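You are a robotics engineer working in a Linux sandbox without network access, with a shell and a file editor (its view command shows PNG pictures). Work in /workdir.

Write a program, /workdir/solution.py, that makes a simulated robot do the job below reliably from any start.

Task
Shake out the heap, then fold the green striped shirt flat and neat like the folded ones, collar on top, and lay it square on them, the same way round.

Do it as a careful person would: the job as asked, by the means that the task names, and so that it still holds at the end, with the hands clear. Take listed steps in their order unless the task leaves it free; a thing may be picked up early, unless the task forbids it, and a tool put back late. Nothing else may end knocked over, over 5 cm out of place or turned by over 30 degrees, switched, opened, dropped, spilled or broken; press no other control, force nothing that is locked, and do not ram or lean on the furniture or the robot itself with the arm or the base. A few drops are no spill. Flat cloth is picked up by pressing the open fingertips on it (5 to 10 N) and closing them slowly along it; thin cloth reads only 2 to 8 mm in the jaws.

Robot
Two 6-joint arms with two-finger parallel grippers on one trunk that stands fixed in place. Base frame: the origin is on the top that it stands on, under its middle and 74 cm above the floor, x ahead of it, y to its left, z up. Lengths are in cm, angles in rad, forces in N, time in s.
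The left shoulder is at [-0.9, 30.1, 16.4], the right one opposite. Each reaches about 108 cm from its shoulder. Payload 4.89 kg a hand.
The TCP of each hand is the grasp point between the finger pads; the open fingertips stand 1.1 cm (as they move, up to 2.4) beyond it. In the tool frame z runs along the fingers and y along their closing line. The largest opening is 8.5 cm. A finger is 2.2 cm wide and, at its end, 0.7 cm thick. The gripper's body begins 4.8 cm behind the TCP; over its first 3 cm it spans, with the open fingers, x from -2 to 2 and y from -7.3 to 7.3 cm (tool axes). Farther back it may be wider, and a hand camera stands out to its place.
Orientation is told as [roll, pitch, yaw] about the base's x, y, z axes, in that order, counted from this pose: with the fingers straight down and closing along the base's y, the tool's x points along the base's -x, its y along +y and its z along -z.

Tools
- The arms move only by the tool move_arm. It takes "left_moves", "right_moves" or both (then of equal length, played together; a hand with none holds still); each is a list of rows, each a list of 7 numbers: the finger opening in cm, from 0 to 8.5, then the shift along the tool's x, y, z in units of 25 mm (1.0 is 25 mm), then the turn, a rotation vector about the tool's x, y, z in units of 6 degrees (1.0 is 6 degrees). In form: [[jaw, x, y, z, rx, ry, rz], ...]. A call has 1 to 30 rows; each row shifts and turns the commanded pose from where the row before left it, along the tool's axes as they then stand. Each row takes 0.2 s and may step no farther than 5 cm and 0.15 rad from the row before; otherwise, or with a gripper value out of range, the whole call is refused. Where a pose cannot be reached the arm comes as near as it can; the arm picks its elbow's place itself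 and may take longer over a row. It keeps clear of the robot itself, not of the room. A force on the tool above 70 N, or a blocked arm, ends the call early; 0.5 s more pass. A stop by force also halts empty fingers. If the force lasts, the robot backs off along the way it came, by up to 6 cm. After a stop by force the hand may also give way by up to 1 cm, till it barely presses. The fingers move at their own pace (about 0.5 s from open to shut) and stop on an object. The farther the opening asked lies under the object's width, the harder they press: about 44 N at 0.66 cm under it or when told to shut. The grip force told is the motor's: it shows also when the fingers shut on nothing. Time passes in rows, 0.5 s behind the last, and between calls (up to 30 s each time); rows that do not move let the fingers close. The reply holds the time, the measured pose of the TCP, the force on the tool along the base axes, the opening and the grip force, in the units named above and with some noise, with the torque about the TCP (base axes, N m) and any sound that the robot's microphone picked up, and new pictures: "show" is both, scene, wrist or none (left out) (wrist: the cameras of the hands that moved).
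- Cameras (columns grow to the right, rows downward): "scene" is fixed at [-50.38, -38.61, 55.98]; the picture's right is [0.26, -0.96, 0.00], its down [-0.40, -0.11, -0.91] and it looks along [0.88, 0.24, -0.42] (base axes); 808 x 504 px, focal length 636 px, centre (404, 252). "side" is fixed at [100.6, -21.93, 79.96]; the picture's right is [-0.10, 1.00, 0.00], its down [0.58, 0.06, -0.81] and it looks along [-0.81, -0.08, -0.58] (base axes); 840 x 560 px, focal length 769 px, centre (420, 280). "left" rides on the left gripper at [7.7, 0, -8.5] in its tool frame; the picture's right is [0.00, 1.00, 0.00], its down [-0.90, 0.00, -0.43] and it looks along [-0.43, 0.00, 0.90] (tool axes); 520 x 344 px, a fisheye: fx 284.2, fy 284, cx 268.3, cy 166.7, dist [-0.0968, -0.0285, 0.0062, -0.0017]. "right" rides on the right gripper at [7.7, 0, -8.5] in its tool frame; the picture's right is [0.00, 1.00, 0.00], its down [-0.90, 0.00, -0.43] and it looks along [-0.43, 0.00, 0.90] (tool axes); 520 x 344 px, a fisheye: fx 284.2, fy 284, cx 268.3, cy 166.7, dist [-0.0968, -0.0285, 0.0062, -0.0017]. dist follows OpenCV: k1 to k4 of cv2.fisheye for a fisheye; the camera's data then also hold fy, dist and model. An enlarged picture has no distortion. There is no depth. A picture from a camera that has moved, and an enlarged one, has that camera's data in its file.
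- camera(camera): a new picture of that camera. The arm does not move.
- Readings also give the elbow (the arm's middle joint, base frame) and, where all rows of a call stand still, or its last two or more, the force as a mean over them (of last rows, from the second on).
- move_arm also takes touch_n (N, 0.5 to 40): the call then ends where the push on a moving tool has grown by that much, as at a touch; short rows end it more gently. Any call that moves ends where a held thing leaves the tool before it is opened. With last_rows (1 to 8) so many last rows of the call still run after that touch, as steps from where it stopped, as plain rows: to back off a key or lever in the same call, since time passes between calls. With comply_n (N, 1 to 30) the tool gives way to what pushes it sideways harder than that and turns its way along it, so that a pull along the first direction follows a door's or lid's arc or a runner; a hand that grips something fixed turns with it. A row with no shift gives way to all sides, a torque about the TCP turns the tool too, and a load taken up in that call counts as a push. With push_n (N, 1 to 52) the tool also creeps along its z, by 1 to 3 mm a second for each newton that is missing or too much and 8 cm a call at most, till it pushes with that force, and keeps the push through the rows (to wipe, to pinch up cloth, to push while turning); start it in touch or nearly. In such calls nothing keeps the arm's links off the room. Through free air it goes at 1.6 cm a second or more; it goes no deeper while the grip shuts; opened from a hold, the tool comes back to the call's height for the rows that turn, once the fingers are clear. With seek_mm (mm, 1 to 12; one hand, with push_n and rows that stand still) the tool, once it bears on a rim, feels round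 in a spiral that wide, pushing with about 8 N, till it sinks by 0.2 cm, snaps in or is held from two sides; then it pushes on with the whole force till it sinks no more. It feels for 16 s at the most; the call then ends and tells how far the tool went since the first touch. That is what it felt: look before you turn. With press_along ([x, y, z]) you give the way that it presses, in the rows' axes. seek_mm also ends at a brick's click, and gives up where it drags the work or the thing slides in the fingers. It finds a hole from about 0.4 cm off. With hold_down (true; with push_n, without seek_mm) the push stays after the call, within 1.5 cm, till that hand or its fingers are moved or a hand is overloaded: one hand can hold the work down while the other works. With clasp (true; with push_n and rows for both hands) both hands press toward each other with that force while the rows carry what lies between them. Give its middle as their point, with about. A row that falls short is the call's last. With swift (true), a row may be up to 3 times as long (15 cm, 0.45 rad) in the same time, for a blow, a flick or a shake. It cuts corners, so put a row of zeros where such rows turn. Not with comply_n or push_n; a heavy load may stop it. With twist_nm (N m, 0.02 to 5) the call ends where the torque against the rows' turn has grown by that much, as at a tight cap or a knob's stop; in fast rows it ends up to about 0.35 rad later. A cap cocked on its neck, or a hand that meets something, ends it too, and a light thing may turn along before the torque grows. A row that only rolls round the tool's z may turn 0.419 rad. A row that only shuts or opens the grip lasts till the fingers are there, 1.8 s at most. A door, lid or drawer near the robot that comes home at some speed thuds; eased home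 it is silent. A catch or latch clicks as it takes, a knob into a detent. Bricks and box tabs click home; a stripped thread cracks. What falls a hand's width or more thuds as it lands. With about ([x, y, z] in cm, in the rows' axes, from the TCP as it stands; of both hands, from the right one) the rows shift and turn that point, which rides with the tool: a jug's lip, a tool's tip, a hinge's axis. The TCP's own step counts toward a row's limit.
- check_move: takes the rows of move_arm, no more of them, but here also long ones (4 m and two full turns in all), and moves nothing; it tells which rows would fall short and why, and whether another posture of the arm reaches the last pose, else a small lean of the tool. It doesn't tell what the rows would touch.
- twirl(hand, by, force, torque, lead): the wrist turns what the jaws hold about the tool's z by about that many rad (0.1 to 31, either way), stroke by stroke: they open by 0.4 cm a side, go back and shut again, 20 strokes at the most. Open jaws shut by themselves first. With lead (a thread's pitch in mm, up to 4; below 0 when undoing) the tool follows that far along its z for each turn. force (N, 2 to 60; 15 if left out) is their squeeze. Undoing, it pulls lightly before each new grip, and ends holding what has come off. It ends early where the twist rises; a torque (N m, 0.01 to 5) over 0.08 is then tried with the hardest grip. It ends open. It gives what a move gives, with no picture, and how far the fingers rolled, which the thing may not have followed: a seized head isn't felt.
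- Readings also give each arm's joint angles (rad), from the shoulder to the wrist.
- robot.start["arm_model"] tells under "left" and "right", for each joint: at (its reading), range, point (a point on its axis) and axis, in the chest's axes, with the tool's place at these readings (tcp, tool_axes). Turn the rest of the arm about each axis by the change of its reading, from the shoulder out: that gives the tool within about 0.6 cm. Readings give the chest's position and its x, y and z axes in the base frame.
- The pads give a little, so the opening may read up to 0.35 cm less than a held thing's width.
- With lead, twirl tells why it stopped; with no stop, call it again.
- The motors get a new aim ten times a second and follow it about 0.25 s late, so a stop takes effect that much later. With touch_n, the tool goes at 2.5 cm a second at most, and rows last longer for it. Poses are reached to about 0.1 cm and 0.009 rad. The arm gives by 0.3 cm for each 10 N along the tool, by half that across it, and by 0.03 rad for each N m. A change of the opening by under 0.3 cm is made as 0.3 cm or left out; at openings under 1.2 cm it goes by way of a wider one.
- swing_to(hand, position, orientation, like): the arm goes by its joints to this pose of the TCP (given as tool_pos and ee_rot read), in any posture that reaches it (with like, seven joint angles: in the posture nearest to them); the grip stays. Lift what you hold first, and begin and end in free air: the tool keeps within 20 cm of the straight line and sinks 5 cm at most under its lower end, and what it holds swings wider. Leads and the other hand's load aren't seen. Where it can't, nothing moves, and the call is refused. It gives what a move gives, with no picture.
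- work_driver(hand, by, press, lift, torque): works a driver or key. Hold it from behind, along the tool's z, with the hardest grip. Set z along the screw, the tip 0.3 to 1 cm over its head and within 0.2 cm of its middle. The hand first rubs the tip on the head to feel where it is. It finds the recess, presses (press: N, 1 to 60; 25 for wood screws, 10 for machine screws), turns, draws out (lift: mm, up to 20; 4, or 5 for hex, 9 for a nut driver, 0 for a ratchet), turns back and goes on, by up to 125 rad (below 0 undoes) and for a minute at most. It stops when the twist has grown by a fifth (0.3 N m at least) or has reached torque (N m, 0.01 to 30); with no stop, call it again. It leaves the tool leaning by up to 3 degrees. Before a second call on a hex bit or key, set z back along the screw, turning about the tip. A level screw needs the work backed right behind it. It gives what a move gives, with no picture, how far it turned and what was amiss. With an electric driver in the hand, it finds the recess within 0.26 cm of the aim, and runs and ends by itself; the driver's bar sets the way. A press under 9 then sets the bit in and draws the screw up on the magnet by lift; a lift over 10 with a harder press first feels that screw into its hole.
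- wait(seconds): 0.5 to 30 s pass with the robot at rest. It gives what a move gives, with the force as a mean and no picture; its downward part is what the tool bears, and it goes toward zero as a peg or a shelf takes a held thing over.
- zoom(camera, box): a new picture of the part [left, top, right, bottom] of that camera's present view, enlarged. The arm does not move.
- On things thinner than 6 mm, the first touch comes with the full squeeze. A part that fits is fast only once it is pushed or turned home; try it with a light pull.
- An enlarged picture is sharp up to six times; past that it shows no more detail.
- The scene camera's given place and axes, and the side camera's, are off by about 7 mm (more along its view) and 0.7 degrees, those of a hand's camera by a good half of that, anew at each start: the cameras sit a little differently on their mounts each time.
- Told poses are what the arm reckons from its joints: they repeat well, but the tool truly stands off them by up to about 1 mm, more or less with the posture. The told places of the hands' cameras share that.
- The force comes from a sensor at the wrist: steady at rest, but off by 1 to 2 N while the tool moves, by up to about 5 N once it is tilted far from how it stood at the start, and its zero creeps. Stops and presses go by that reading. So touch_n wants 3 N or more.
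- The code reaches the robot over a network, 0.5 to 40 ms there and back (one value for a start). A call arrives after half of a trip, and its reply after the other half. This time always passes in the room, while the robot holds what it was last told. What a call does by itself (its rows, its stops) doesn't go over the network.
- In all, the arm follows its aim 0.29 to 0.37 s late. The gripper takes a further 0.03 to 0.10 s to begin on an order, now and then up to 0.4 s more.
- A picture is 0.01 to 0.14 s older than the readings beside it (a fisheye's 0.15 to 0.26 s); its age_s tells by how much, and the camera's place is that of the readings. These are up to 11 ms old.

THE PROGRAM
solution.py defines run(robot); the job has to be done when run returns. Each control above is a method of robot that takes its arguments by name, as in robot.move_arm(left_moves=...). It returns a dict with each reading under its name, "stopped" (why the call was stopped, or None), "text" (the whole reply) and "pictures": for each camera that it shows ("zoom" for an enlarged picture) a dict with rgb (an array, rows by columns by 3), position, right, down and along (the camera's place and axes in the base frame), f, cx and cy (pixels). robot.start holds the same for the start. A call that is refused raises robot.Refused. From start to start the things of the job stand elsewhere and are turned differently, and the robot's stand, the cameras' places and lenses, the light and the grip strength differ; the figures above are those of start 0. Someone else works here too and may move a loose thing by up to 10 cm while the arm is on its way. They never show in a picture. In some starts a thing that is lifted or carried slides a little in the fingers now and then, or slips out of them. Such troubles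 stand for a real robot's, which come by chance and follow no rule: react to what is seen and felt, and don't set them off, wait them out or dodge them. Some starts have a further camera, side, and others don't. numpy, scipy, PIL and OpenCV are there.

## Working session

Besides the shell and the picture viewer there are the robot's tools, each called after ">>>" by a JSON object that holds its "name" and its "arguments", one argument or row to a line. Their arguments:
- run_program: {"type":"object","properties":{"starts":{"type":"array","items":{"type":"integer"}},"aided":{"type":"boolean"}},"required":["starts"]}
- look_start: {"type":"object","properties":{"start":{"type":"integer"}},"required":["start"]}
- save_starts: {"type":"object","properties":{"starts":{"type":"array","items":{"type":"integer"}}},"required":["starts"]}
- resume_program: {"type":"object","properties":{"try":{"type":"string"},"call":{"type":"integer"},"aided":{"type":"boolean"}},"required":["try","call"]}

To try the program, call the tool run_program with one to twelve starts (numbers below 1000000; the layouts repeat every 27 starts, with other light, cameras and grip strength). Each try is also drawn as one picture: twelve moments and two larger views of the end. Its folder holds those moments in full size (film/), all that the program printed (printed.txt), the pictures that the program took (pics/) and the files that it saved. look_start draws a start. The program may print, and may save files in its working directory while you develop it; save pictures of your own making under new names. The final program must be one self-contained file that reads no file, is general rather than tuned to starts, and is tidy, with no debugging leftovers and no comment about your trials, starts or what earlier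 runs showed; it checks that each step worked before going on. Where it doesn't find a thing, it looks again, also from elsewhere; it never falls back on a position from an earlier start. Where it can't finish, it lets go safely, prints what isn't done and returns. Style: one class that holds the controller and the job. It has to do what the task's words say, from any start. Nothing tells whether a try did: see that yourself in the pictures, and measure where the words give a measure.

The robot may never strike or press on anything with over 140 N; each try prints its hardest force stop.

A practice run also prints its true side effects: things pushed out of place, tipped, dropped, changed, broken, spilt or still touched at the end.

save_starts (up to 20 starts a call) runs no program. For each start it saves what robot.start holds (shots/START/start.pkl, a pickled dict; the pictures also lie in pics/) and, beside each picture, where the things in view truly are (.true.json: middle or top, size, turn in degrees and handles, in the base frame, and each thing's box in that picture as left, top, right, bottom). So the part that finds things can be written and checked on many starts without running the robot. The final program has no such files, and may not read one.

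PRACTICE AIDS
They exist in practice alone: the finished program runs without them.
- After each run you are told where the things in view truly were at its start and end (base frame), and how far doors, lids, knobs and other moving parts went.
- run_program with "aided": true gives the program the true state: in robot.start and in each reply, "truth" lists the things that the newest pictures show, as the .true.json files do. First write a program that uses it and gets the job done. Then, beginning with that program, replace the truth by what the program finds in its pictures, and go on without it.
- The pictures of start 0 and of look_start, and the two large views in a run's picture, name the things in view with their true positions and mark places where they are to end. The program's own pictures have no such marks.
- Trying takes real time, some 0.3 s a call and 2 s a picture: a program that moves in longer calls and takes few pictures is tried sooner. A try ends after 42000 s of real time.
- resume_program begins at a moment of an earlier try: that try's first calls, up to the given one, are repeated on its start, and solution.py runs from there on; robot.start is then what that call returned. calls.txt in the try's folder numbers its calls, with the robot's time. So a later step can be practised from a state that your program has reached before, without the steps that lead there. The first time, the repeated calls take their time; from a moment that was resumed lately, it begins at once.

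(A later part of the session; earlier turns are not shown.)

View /tmp/a.jpg

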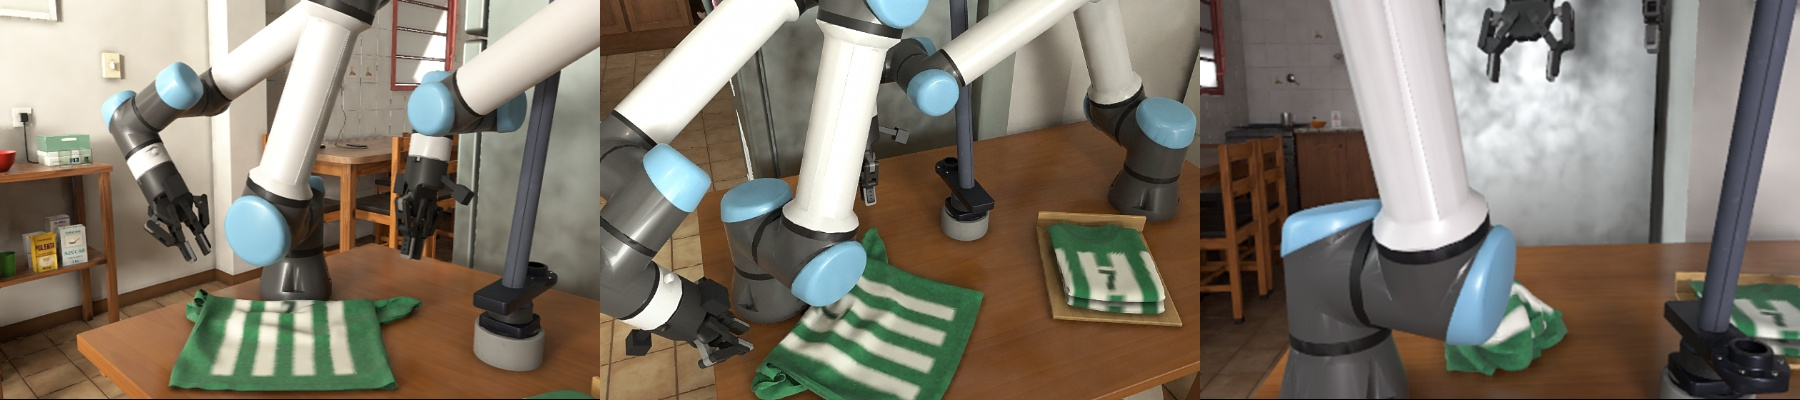

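```bash
cd /workdir; ls; ls dev src; wc -l src/*.py; cat src/a_geometry.py
```

```text
dev
pics
runs
shots
solution.py
src
src_tuck
src_v8
start0
dev:
__pycache__
base.py
batch3.py
build.sh
costs.sh
ctl.py
ctl_old.py
ends.py
flare.py
geo.py
hangs.py
hfold.py
kin.py
layouts.json
log.py
log_tail.py
m1.jpg
m2.jpg
mock.py
mont.py
motion.py
moves.py
scores.py
show.py
sim.py
stages.py
sweep.py
v4.py
v5.py
v6.py
v7.py
v8.py
why.py

src:
a_geometry.py
b_vision.py
c_tracks.py
d_job.py
  177 src/a_geometry.py
  178 src/b_vision.py
  108 src/c_tracks.py
  542 src/d_job.py
 1005 total
"""Shake out a striped shirt, fold it and lay it on the pile of folded ones.

The shirt is lifted by two tips of the heap, shaken and laid down. It is taken again by the hem and spread face up.
Each side is tucked under along an outer stripe. Then both hands pinch the strip across its middle and lay it, doubled,
on the pile. A look from above after every step decides what comes next. Lengths are in cm, angles in rad.
"""
import itertools
from types import SimpleNamespace

import cv2
import numpy as np
from scipy import ndimage, optimize
from scipy.spatial.transform import Rotation

# The robot. The left arm is the mirror image of the right one.
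HANDS = ("left", "right")
UP = np.array([0.0, 0.0, 1.0])
TOOL_DOWN = np.diag([-1.0, 1.0, -1.0])
MIRROR = {"left": np.array([1.0, -1.0, 1.0]), "right": np.ones(3)}
BASE = np.array([6.0, -42.0, 16.39])
UPPER_ARM, FOREARM, WRIST_SIDE, WRIST_LINK, TOOL_LENGTH, ARM_SIDE = 42.5, 39.2, 12.7, 10.0, 24.2, 13.4
JOINT_LOW = np.array([-2.9, -1.6, 0.33, -1.08, 0.3, -2.97])
JOINT_HIGH = np.array([2.9, 1.9, 2.8, 4.7, 2.84, 2.97])
CAMERA, SURVEY, MIDDLE = np.array([7.7, 0.0, -8.5]), np.array([40.0, -22.0, 52.0]), np.array([30.0, 0.0])
# Capsules: base, shoulder, upper arm, elbow, forearm, three wrist links, camera, knuckles, fingers.
RADII = np.array([9.5, 9.0, 8.0, 8.0, 5.0, 4.7, 4.7, 4.5, 2.7, 2.3, 1.9])
MARGINS = np.array([0.5, 0.5, 0.5, 0.5, 1.2, 1.2, 0.5, 0, 0, 0, 0])
POST = np.array([[[0, 0, 0], [0, 0, 4]], [[-9, 0, 10], [8, 0, 10]], [[0, 0, 10], [-16, 0, 80]]], float)
POST_RADII = np.array([5.0, 3.0, 3.0])


def vec(*a):
    return np.array(a, float)


def dot(a, b):
    return (a * b).sum(-1)


def unit(a):
    return a / (np.linalg.norm(a, axis=-1, keepdims=True) + 1e-9)


def heading(angle):
    return np.stack([np.cos(angle), np.sin(angle)], -1)


def bearing(d):
    return np.arctan2(d[..., 1], d[..., 0])


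def wrap(angle):
    return (angle + np.pi) % (2 * np.pi) - np.pi


def at(xy, z):
    xy = np.asarray(xy, float)[..., :2]
    return np.concatenate([xy, np.broadcast_to(np.asarray(z, float)[..., None], xy.shape[:-1] + (1,))], -1)


def turned(v, axis, angle):
    c, s = np.cos(angle)[..., None], np.sin(angle)[..., None]
    return v * c + np.cross(axis, v) * s + axis * dot(axis, v)[..., None] * (1 - c)


def tip_reach(jaw):
    """How far the fingertips stand beyond the TCP at this opening."""
    return 2.4 - 5.7 * (1 - np.sqrt(1 - ((np.asarray(jaw) / 2 - 0.52) / 5.7) ** 2))


def tool_axes(azimuth, lean=0.0, roll=0.0, flip=1.0):
    """Fingers down and closing along the azimuth; lean tilts about the closing line, roll moves the wrist along it."""
    azimuth, lean, roll, flip = np.broadcast_arrays(*(np.asarray(a, float) for a in (azimuth, lean, roll, flip)))
    y = at(heading(azimuth), 0.0)
    ridge = np.cross(UP, y)
    z = turned(turned(-UP + 0 * y, y, lean), ridge, roll)
    y = turned(y, ridge, roll) * flip[..., None]
    return np.stack([np.cross(y, z), y, z], -1)


def inverse(hand, p, R):
    """Joint angles (elbow up) for TCP poses, and how far each pose is inside the arm's range."""
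    m = MIRROR[hand]
    p, tx, tz = np.broadcast_arrays(p * m, R[..., 0] * m, R[..., 2] * m)
    w3 = p - TOOL_LENGTH * tz - BASE
    r = np.hypot(w3[..., 0], w3[..., 1])
    q1 = wrap(bearing(w3) - np.arcsin(np.clip(ARM_SIDE / r, -1, 1)))
    f = at(heading(q1), 0.0)
    side = np.cross(UP, f)
    pitch = np.arctan2(-dot(tz, f), -tz[..., 2])
    e = np.cos(pitch)[..., None] * f - np.sin(pitch)[..., None] * UP
    w1 = w3 - WRIST_LINK * e
    a, b = dot(w1, f), w1[..., 2]
    c3 = (a * a + b * b - UPPER_ARM ** 2 - FOREARM ** 2) / (2 * UPPER_ARM * FOREARM)
    q3 = np.arccos(np.clip(c3, -1, 1))
    q2 = np.arctan2(a, b) - np.arctan2(FOREARM * np.sin(q3), UPPER_ARM + FOREARM * np.cos(q3))
    q5 = np.arccos(np.clip(dot(tz, side), -1, 1))
    q6 = np.arctan2(dot(tx, np.cross(e, tz)), -dot(tx, e))
    q = np.stack([q1, q2, q3, q2 + q3 - pitch, q5, q6], -1)
    room = np.minimum(30 * np.minimum(q - JOINT_LOW, JOINT_HIGH - q).min(-1), r - ARM_SIDE - 2.5)
    return q, room


def forward(hand, q):
    """TCP position, tool axes and the end points of the capsules around the links."""
    q1, q2, q3, q4, q5, q6 = (q[..., i:i + 1] for i in range(6))
    f = at(heading(q[..., 0]), 0.0)
    side = np.cross(UP, f)
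    b = BASE + 0 * f
    elbow = b + UPPER_ARM * (np.sin(q2) * f + np.cos(q2) * UP)
    w1 = elbow + FOREARM * (np.sin(q2 + q3) * f + np.cos(q2 + q3) * UP) + (ARM_SIDE - WRIST_SIDE) * side
    pitch = q2 + q3 - q4
    e = np.cos(pitch) * f - np.sin(pitch) * UP
    w2 = w1 + WRIST_SIDE * side
    w3 = w2 + WRIST_LINK * e
    tz = -(np.sin(pitch) * f + np.cos(pitch) * UP) * np.sin(q5) + side * np.cos(q5)
    tx = -e * np.cos(q6) + np.cross(e, tz) * np.sin(q6)
    ty = np.cross(tz, tx)
    p = w3 + TOOL_LENGTH * tz
    ends = [(b - 14 * UP, b + UP), (b, b + 14.5 * side), (b + 13.8 * side, elbow + 13.8 * side),
            (elbow + 14.5 * side, elbow + side), (elbow + 0.7 * side, w1), (w1 - 1.5 * side, w2),
            (w2 - 1.5 * e, w3), (w3 - 1.5 * tz, p - 11 * tz), (p - 9 * tz + 7 * tx, p - 10 * tz - 5 * tx),
            (p - 6.3 * tz - 5.1 * ty, p - 6.3 * tz + 5.1 * ty), (p - 5 * tz, p + tz)]
    m = MIRROR[hand]
    tx, tz = tx * m, tz * m
    return p * m, np.stack([tx, np.cross(tz, tx), tz], -1), np.stack([np.stack(c, -2) for c in ends], -3) * m


def capsule_gap(a, ra, b, rb):
    """Smallest gap between two sets of capsules (..., n, 2, 3)."""
    a, b = a[..., :, None, :, :].astype(np.float32), b[..., None, :, :, :].astype(np.float32)
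    mul = lambda x, y: np.einsum("...i,...i->...", x, y)
    u, v, w = a[..., 1, :] - a[..., 0, :], b[..., 1, :] - b[..., 0, :], a[..., 0, :] - b[..., 0, :]
    uu, uv, vv, uw, vw = mul(u, u), mul(u, v), mul(v, v), mul(u, w), mul(v, w)
    s = np.clip((uv * vw - vv * uw) / (uu * vv - uv * uv + 1e-2), 0, 1)
    t = np.clip((uv * s + vw) / (vv + 1e-6), 0, 1)
    s = np.clip((uv * t - uw) / (uu + 1e-6), 0, 1)
    d = w + s[..., None] * u - t[..., None] * v
    return (np.sqrt(mul(d, d)) - ra[:, None] - rb).min((-1, -2))


def self_gap(links):
    """Gap of one arm to its own shoulder and to the post."""
    return np.minimum(capsule_gap(links[..., 6:, :, :], RADII[6:], links[..., :3, :, :], RADII[:3]),
                      capsule_gap(links[..., 3:, :, :], RADII[3:], POST, POST_RADII))


def mutual_gap(a, b):
    return capsule_gap(a, RADII + MARGINS, b, RADII + MARGINS)


def left_of(d):
    return np.stack([-d[..., 1], d[..., 0]], -1)


def place(frame, uv):
    """Points given along and across a frame (origin, axis), in the base frame."""
    uv = np.asarray(uv, float)
    return frame[0] + uv[..., :1] * frame[1] + uv[..., 1:] * left_of(frame[1])


def local(frame, xy):
    d = xy[..., :2] - frame[0]
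    return np.stack([dot(d, frame[1]), dot(d, left_of(frame[1]))], -1)


def outside(frame, half, xy):
    """How far points lie outside a rectangle; below zero inside it."""
    return (np.abs(local(frame, xy)) - half).max(-1)


def excess(x):
    return np.clip(x, 0, None)


def ring(centre, radius):
    return centre + radius * heading(np.arange(6) * np.pi / 3)
```

```bash
cd /workdir; cat src/b_vision.py
```

```text
# The shirt: u runs from the hem to the collar, v across. Frames of folded shirts stand in their middle.
LENGTH, AREA, HALF_FOLD = 42.8, 1500.0, 20.4
STRIPE_FROM, STRIPE_TO, STRIPE_PITCH, STRIPE_WIDTH = 3.6, 33.4, 5.93, 3.2
FOLDED, BOARD, PILE_TOP = vec(11.2, 9.1), vec(13.5, 11.3), 5.0
CELL = 0.25


def grid(u0, u1, v0, v1, step):
    return np.stack(np.meshgrid(np.arange(u0, u1, step), np.arange(v0, v1, step), indexing="ij"), -1)


def front_print(u, v):
    """1 where the shirt's front is white, -1 where it is green, 0 on the number."""
    stripe = (np.abs(np.abs(v) % STRIPE_PITCH - STRIPE_PITCH / 2) < STRIPE_WIDTH / 2) & (np.abs(v) < 2 * STRIPE_PITCH)
    white = stripe & (u > STRIPE_FROM) & (u < STRIPE_TO)
    return np.where((np.abs(v) < 1.4) & (np.abs(u - 25.5) < 3.8), 0.5, 2.0 * white - 1)


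def pattern(uv, **layers):
    """Sample points with a weight for each layer of a top view; a perfect match scores 1."""
    total = sum(np.abs(w).sum() for w in layers.values())
    return SimpleNamespace(uv=uv.reshape(-1, 2), layers={k: w.ravel() / total for k, w in layers.items()})


def front_pattern(start):
    """The shirt spread out face up, from this far above its hem on."""
    uv = grid(max(start - 4, 0) + 1.25, 40.5, -19.75, 20, 0.5)
    u, v = uv[..., 0], np.abs(uv[..., 1])
    inside = np.where(v < 7, 1, 0.5 * ((v < 15) & (u < 36))) * (u > start + 1)
    around = (v > 17) & (u < 22) | (u < start - 1)
    return pattern(uv, tone=front_print(u, v) * inside, cloth=-0.5 * around)


def hem_pattern():
    uv = grid(-3.75, 12, -19.75, 20, 0.5)
    u, v = uv[..., 0], np.abs(uv[..., 1])
    inside, around = (u > 0.8) & (v < 14.8), (u < -0.8) | (v > 17)
    return pattern(uv, cloth=inside * np.where((u < 4) | (v > 11.5), 1, 0.1) - 1.0 * around,
                   tone=-1.0 * (inside & (u < 2.5)))


def folded_pattern():
    uv = grid(-13.75, 14, -11.75, 12, 0.5)
    u, v = uv[..., 0], uv[..., 1]
    inside, around = (np.abs(u + 1) < 9.5) & (np.abs(v) < 8.3), (np.abs(uv) > FOLDED + 0.9).any(-1)
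    return pattern(uv, tone=front_print(u + STRIPE_TO - 1.0, v) * inside, cloth=-1.0 * around)


FLAT, HALVED, HEM, PACKAGE = front_pattern(0), front_pattern(HALF_FOLD), hem_pattern(), folded_pattern()


def project(picture, points):
    d = points - np.asarray(picture["position"])
    x, y, z = (d @ np.asarray(picture[k]) for k in ("right", "down", "along"))
    r = np.hypot(x, y) + 1e-9
    angle = np.arctan2(r, z)
    if picture.get("model") == "fisheye":
        radius = angle * np.polyval([*picture["dist"][::-1], 1], angle ** 2)
    else:
        radius = np.tan(np.minimum(angle, 1.2))
    scale = np.where(angle < 1.2, radius, 99) / r
    return picture["cx"] + picture["f"] * x * scale, picture["cy"] + picture.get("fy", picture["f"]) * y * scale


def top_view(picture, centre, half, z, cell=CELL):
    """The picture drawn on the level plane at height z and sorted by colour."""
    xy = centre + grid(-half, half, -half, half, cell)
    u, v = project(picture, at(xy, z))
    rgb = cv2.remap(cv2.GaussianBlur(picture["rgb"], (0, 0), 0.7), u.astype(np.float32), v.astype(np.float32),
                    cv2.INTER_LINEAR)
    r, g, b = np.moveaxis(np.log(rgb + 3.0), -1, 0)
    green = ndimage.binary_opening((g - r > 0.22) & (g > b), iterations=int(0.3 / cell) + 1)
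    level = np.median(g[green]) if green.any() else np.inf
    white = ~green & (np.abs(r - b) < 0.32) & (g > level - 0.1) & (ndimage.distance_transform_edt(~green) * cell < 4)
    if white.any():
        white &= r - b < np.median((r - b)[white]) + 0.17
    view = SimpleNamespace(xy=xy, cell=cell, z=z, eye=np.asarray(picture["position"], float), warmth=r - b, light=r,
                           green=green, white=white)
    return keep_only(view, ndimage.binary_fill_holes(ndimage.binary_opening(green | white, iterations=2)))


def keep_only(view, mask):
    view.mask, view.points = mask, view.xy[mask]
    view.cloth = 2.0 * mask - 1
    view.tone = (1.0 * view.white - view.green) * mask
    return view


def area(view):
    return len(view.points) * view.cell ** 2


def seen_at(view, z):
    """Where the view's lines of sight cross another height."""
    return view.eye[:2] + (view.xy - view.eye[:2]) * (view.eye[2] - z) / (view.eye[2] - view.z)


def blobs(view, least):
    """Connected pieces of cloth with at least so much green in them, the largest first."""
    labels, n = ndimage.label(view.mask)
    area = np.bincount(labels[view.green & view.mask], minlength=n + 1) * view.cell ** 2
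    return [labels == k for k in np.argsort(-area) if k and area[k] >= least]


def sample(view, layer, xy):
    return ndimage.map_coordinates(layer, np.moveaxis((xy - view.xy[0, 0]) / view.cell, -1, 0), order=1, mode="nearest")


def agreement(view, shape, frame):
    xy = place(frame, shape.uv)
    return sum(sample(view, getattr(view, name), xy) @ w for name, w in shape.layers.items())


def match(view, shape):
    """The frame in which a pattern fits the view best, and its score."""
    skip = int(round(0.5 / view.cell))
    maps = {name: getattr(view, name)[::skip, ::skip].astype(np.float32) for name in shape.layers}
    middle = shape.uv.mean(0)
    reach = int(np.linalg.norm(shape.uv - middle, axis=1).max() * 2) + 2
    found = []
    for angle in np.radians(np.arange(0, 360, 5)):
        cells = np.round(2 * place((0, heading(angle)), shape.uv - middle)).astype(int) + reach
        score = 0
        for name, w in shape.layers.items():
            kernel = np.zeros((2 * reach + 1,) * 2, np.float32)
            np.add.at(kernel, tuple(cells.T), w)
            score = score + cv2.filter2D(maps[name], -1, kernel, borderType=cv2.BORDER_REPLICATE)
        i, j = np.unravel_index(score.argmax(), score.shape)
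        found.append((score[i, j], *view.xy[i * skip, j * skip], 20 * angle))

    def frame(x):
        return place((x[:2], heading(x[2] / 20)), -middle), heading(x[2] / 20)

    x = np.array(max(found)[1:])
    best = optimize.minimize(lambda x: -agreement(view, shape, frame(x)), x, method="Nelder-Mead",
                             options=dict(initial_simplex=x + np.vstack([np.zeros(3), 0.6 * np.eye(3)]), xatol=0.03))
    return frame(best.x), -best.fun


def farthest_tips(points):
    """Pairs of far apart corners of an outline, the farthest first."""
    hull = cv2.convexHull(points.astype(np.float32))[:, 0].astype(float)
    pairs = []
    for pair in sorted(itertools.combinations(hull, 2), key=lambda p: -np.linalg.norm(p[0] - p[1])):
        pair = np.array(pair)
        if all(min(np.abs(pair - p).max(), np.abs(pair[::-1] - p).max()) > 4 for p in pairs):
            pairs.append(pair)
    return pairs[:6]


def inside_tip(points, tip, depth):
    """A point this far in from a tip of the cloth, in the middle of the cloth there."""
    return tip + depth * unit(points[np.linalg.norm(points - tip, axis=1) < 2 * depth].mean(0) - tip)


def fit_table(views):
    """The rectangle that best covers the wood colour around the robot: its frame and half sizes."""
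    xy, vote = views[0].xy, -0.002
    for view in views:
        seen = (view.warmth > 0.35) & (view.light > 3.8)
        wood = np.percentile(view.warmth[seen & (np.linalg.norm(xy - (20, 0), axis=-1) < 30)], 60)
        shades = np.clip(100 * view.warmth[seen], 0, 100 * wood).astype(np.uint8)
        limit = cv2.threshold(shades, 0, 1, cv2.THRESH_OTSU)[0] / 100
        vote = vote + seen * np.clip(np.minimum(view.warmth - limit, wood + 0.35 - view.warmth), -0.1, 0.1)
    edges, best = np.arange(-130, 131), (-np.inf,)
    for angle in np.radians(np.arange(0, 90, 1.0)):
        u, v = local((0, heading(angle)), xy).reshape(-1, 2).T
        votes = np.histogram2d(u, v, (edges, edges), weights=vote.ravel())[0]
        box = np.array([[110, 150], [110, 150]])
        for k in (0, 1) * 4:
            total = np.r_[0, np.moveaxis(votes, k, 0)[:, slice(*box[1 - k])].sum(1).cumsum()]
            box[k] = total[:126].argmin(), 135 + total[135:].argmax()
        score = total[box[1, 1]] - total[box[1, 0]]
        if score > best[0]:
            best = score, (place((0, heading(angle)), edges[box].mean(1)), heading(angle)), np.diff(box).ravel() / 2
    return best[1:]
```

```bash
cd /workdir; cat src/c_tracks.py
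```

```text
# The four ways to handle the shirt. jaw and push: the pinch. closing: its direction against the line between the hands,
# swivels: other directions that will do. length: what hangs below the hands. path: how far short of their ends and how
# high the hands are as they lay it down. tilt and toe: how far the wrists lean ahead and apart, firm: how much that
# matters. speed: cm a row.
SHAKE = SimpleNamespace(jaw=3.5, push=6, closing=np.pi / 2, swivels=np.radians([0, 45, -45, 90]), length=29,
                        path=[(33, 45), (33, 34), (33, 30), (12, 9), (1.5, 3), (0, 1.5)], tilt=0.26, firm=0.3, stiff=0,
                        speed=4.6, span=39, inset=2.0)
SPREAD = SimpleNamespace(jaw=3.0, push=6, closing=0.0, swivels=np.radians([0, 30, -30]), length=41,
                         path=[(46, 50), (46, 42), (16.5, 12.5), (1.5, 3), (0, 1.5)], tilt=0.2, firm=1.5, stiff=0,
                         speed=4.3, grip=(1.0, 13.2))
HALVE = SimpleNamespace(jaw=3.5, push=6, closing=np.pi / 2, swivels=np.radians([0, 20, -20]), length=21,
                        path=[(25, 27), (25, 22), (19, 17), (9.5, 10), (4.5, 6), (1.5, 3), (0, 1.5)], tilt=0.4, firm=1.5,
                        stiff=1, speed=3.6, side=12.0, inset=1.3)
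DRAPE = SimpleNamespace(jaw=5.5, push=8, closing=np.pi / 2, swivels=np.radians([0, 20, -20]), length=27,
                        path=[(2.5, 33), (2.5, 28.5), (8.5, 22.5), (15.5, 15), (8, 8), (1.5, 3), (0, 1.5)], tilt=0.4,
                        firm=1.5, stiff=1, speed=2.5, grips=np.array([[-8.4, 9.0], [6.6, 9.0]]), inset=2.5)

# The tilts (lean, roll) that a hand may take along a track, and the cost of what cannot be done.
TILTS = np.radians([(a, b) for a in range(-60, 61, 15) for b in range(-60, 61, 15) if np.hypot(a, b) < 62])
CAN_PINCH = (TILTS[:, 1] == 0) & (np.abs(TILTS[:, 0]) < 0.8)
PINCH_COST = 16 * TILTS[:, 0] ** 4
TILT_CHANGE = ((TILTS[:, None] - TILTS) ** 2).sum(-1)
BARRED = 1e3
ELBOW_ROOM = 17.0
MAST = vec(-5, 0)


def crowding(gap):
    return 0.05 * np.clip(3 - gap, 0, 3) ** 2 + (gap < 0) * (BARRED - 30 * gap)


def hand_track(style, grips, floor, keys, turns, onward, hang=0):
    """Fingertip points of the hands: above the grips, on them, through the keys and away."""
    points, angles, hang_key = [at(grips, floor + 10), at(grips, floor)], [0.0, 0.0], 1
    ahead = np.sin(style.tilt) * onward
    for i, (key, turn) in enumerate(zip([*keys, keys[-1] + 8 * UP], [*turns, turns[-1]])):
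        n = int(np.linalg.norm(key - points[-1], axis=-1).max() / 14) + 2
        points += list(np.linspace(points[-1], key, n)[1:])
        angles += list(np.linspace(angles[-1], turn, n)[1:])
        if i == hang:
            hang_key = len(points) - 1
    points = np.array(points)
    wrist, weight = np.zeros((len(points), 2)), np.full(len(points), 0.25)
    wrist[-4:], weight[1], weight[-2] = ahead, 2.5, style.firm
    azimuth = bearing(grips[-1] - grips[0]) + style.closing + np.array(angles)
    return SimpleNamespace(style=style, points=points, azimuth=azimuth, wrist=wrist, weight=weight, hang=hang_key)


def pinch_track(style, grips):
    return hand_track(style, grips, 0.3, [at(grips, 6.0)], [0.0], np.zeros(2))


def lay_track(style, grips, floor, ends, onward, base=0.0, slack=0.0, bulge=0.0):
    """Lift the cloth, take it round the mast and lay it out behind the hands as they sink onward to the ends."""
    back, top = style.path[0][0], base + style.path[0][1]
    start = ends - back * onward
    here, there = grips.mean(0) - MAST, start.mean(0) - MAST
    turn = wrap(bearing(ends[-1] - ends[0]) - bearing(grips[-1] - grips[0]))
    first = bearing(grips[-1] - grips[0])
    if abs(turn) > 2.4 and np.sin(first + turn / 2) * (np.sin(first) + np.sin(first + turn)) < 0:
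        turn -= 2 * np.pi * np.sign(turn)
    f = np.linspace(0, 1, int(max(np.linalg.norm(there - here) / 12, abs(turn) / 0.45)) + 2)[:, None]
    radius = (1 - f) * np.linalg.norm(here) + f * np.linalg.norm(there) + bulge * np.sin(np.pi * f)
    middle = MAST + radius * heading((1 - f) * bearing(here) + f * bearing(there))[:, 0]
    span = (1 - f) * np.linalg.norm(grips[-1] - grips[0]) + f * (np.linalg.norm(ends[-1] - ends[0]) - slack)
    half = span / 2 * heading(first + f * turn)[:, 0]
    keys = [at(grips, floor + 5), *at(np.stack([middle - half, middle + half], 1)[:, :len(grips)], top)]
    turns, hang = [0.0, *(f[:, 0] * turn)], len(keys) - 1
    sinking = style.path[0 if slack else 1:]
    keys += [at(ends - b * onward, base + z) for b, z in sinking]
    return hand_track(style, grips, floor, keys, turns + [turn] * len(sinking), onward, hang)


def effort(*pairs):
    """A rough cost of reaching pairs of points in turn, each hand keeping to its own end of the pairs."""
    costs = []
    for order in (1, -1):
        cost = 0
        for pair in pairs:
            pair = pair[..., ::order, :]
            r = np.linalg.norm(pair - [(BASE * MIRROR[hand])[:2] for hand in HANDS], axis=-1)
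            cost = cost + (excess(27 - r) ** 2 / 64 + excess(r - 76) ** 2 / 80 + excess(8 - pair[..., 0]) / 12).sum(-1)
            cost = cost + 4 * excess(0.3 - unit(pair[..., 0, :] - pair[..., 1, :])[..., 1]) ** 2
        costs.append(cost)
    return np.minimum(*costs)


def cheapest(choices, other=None):
    """The cheapest run of tilts through a hand's choices, clear of the other arm's links if they are given."""
    cost = choices.cost
    if other is not None:
        cost, open_ = cost.copy(), np.nonzero(cost < BARRED)
        cost[open_] += 0.5 * crowding(mutual_gap(choices.links[open_], other[open_[1]]))
    total, came_from = cost[:, 0], []
    for n in range(1, cost.shape[1]):
        onward = total[:, None] + choices.step[:, n - 1]
        came_from.append(onward.argmin(-1))
        total = onward.min(-1) + cost[:, n]
    layer, last = np.unravel_index(total.argmin(), total.shape)
    tilts = [last]
    for before in came_from[::-1]:
        tilts.insert(0, before[layer, tilts[0]])
    n = np.arange(len(tilts))
    own = choices.cost[layer, n, tilts].sum() + choices.step[layer, n[:-1], tilts[1:], tilts[:-1]].sum()
    return SimpleNamespace(cost=own, total=total.min(), layer=choices.layers[layer],
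                           **{name: getattr(choices, name)[layer, n, tilts] for name in ("p", "R", "q", "links")})
```

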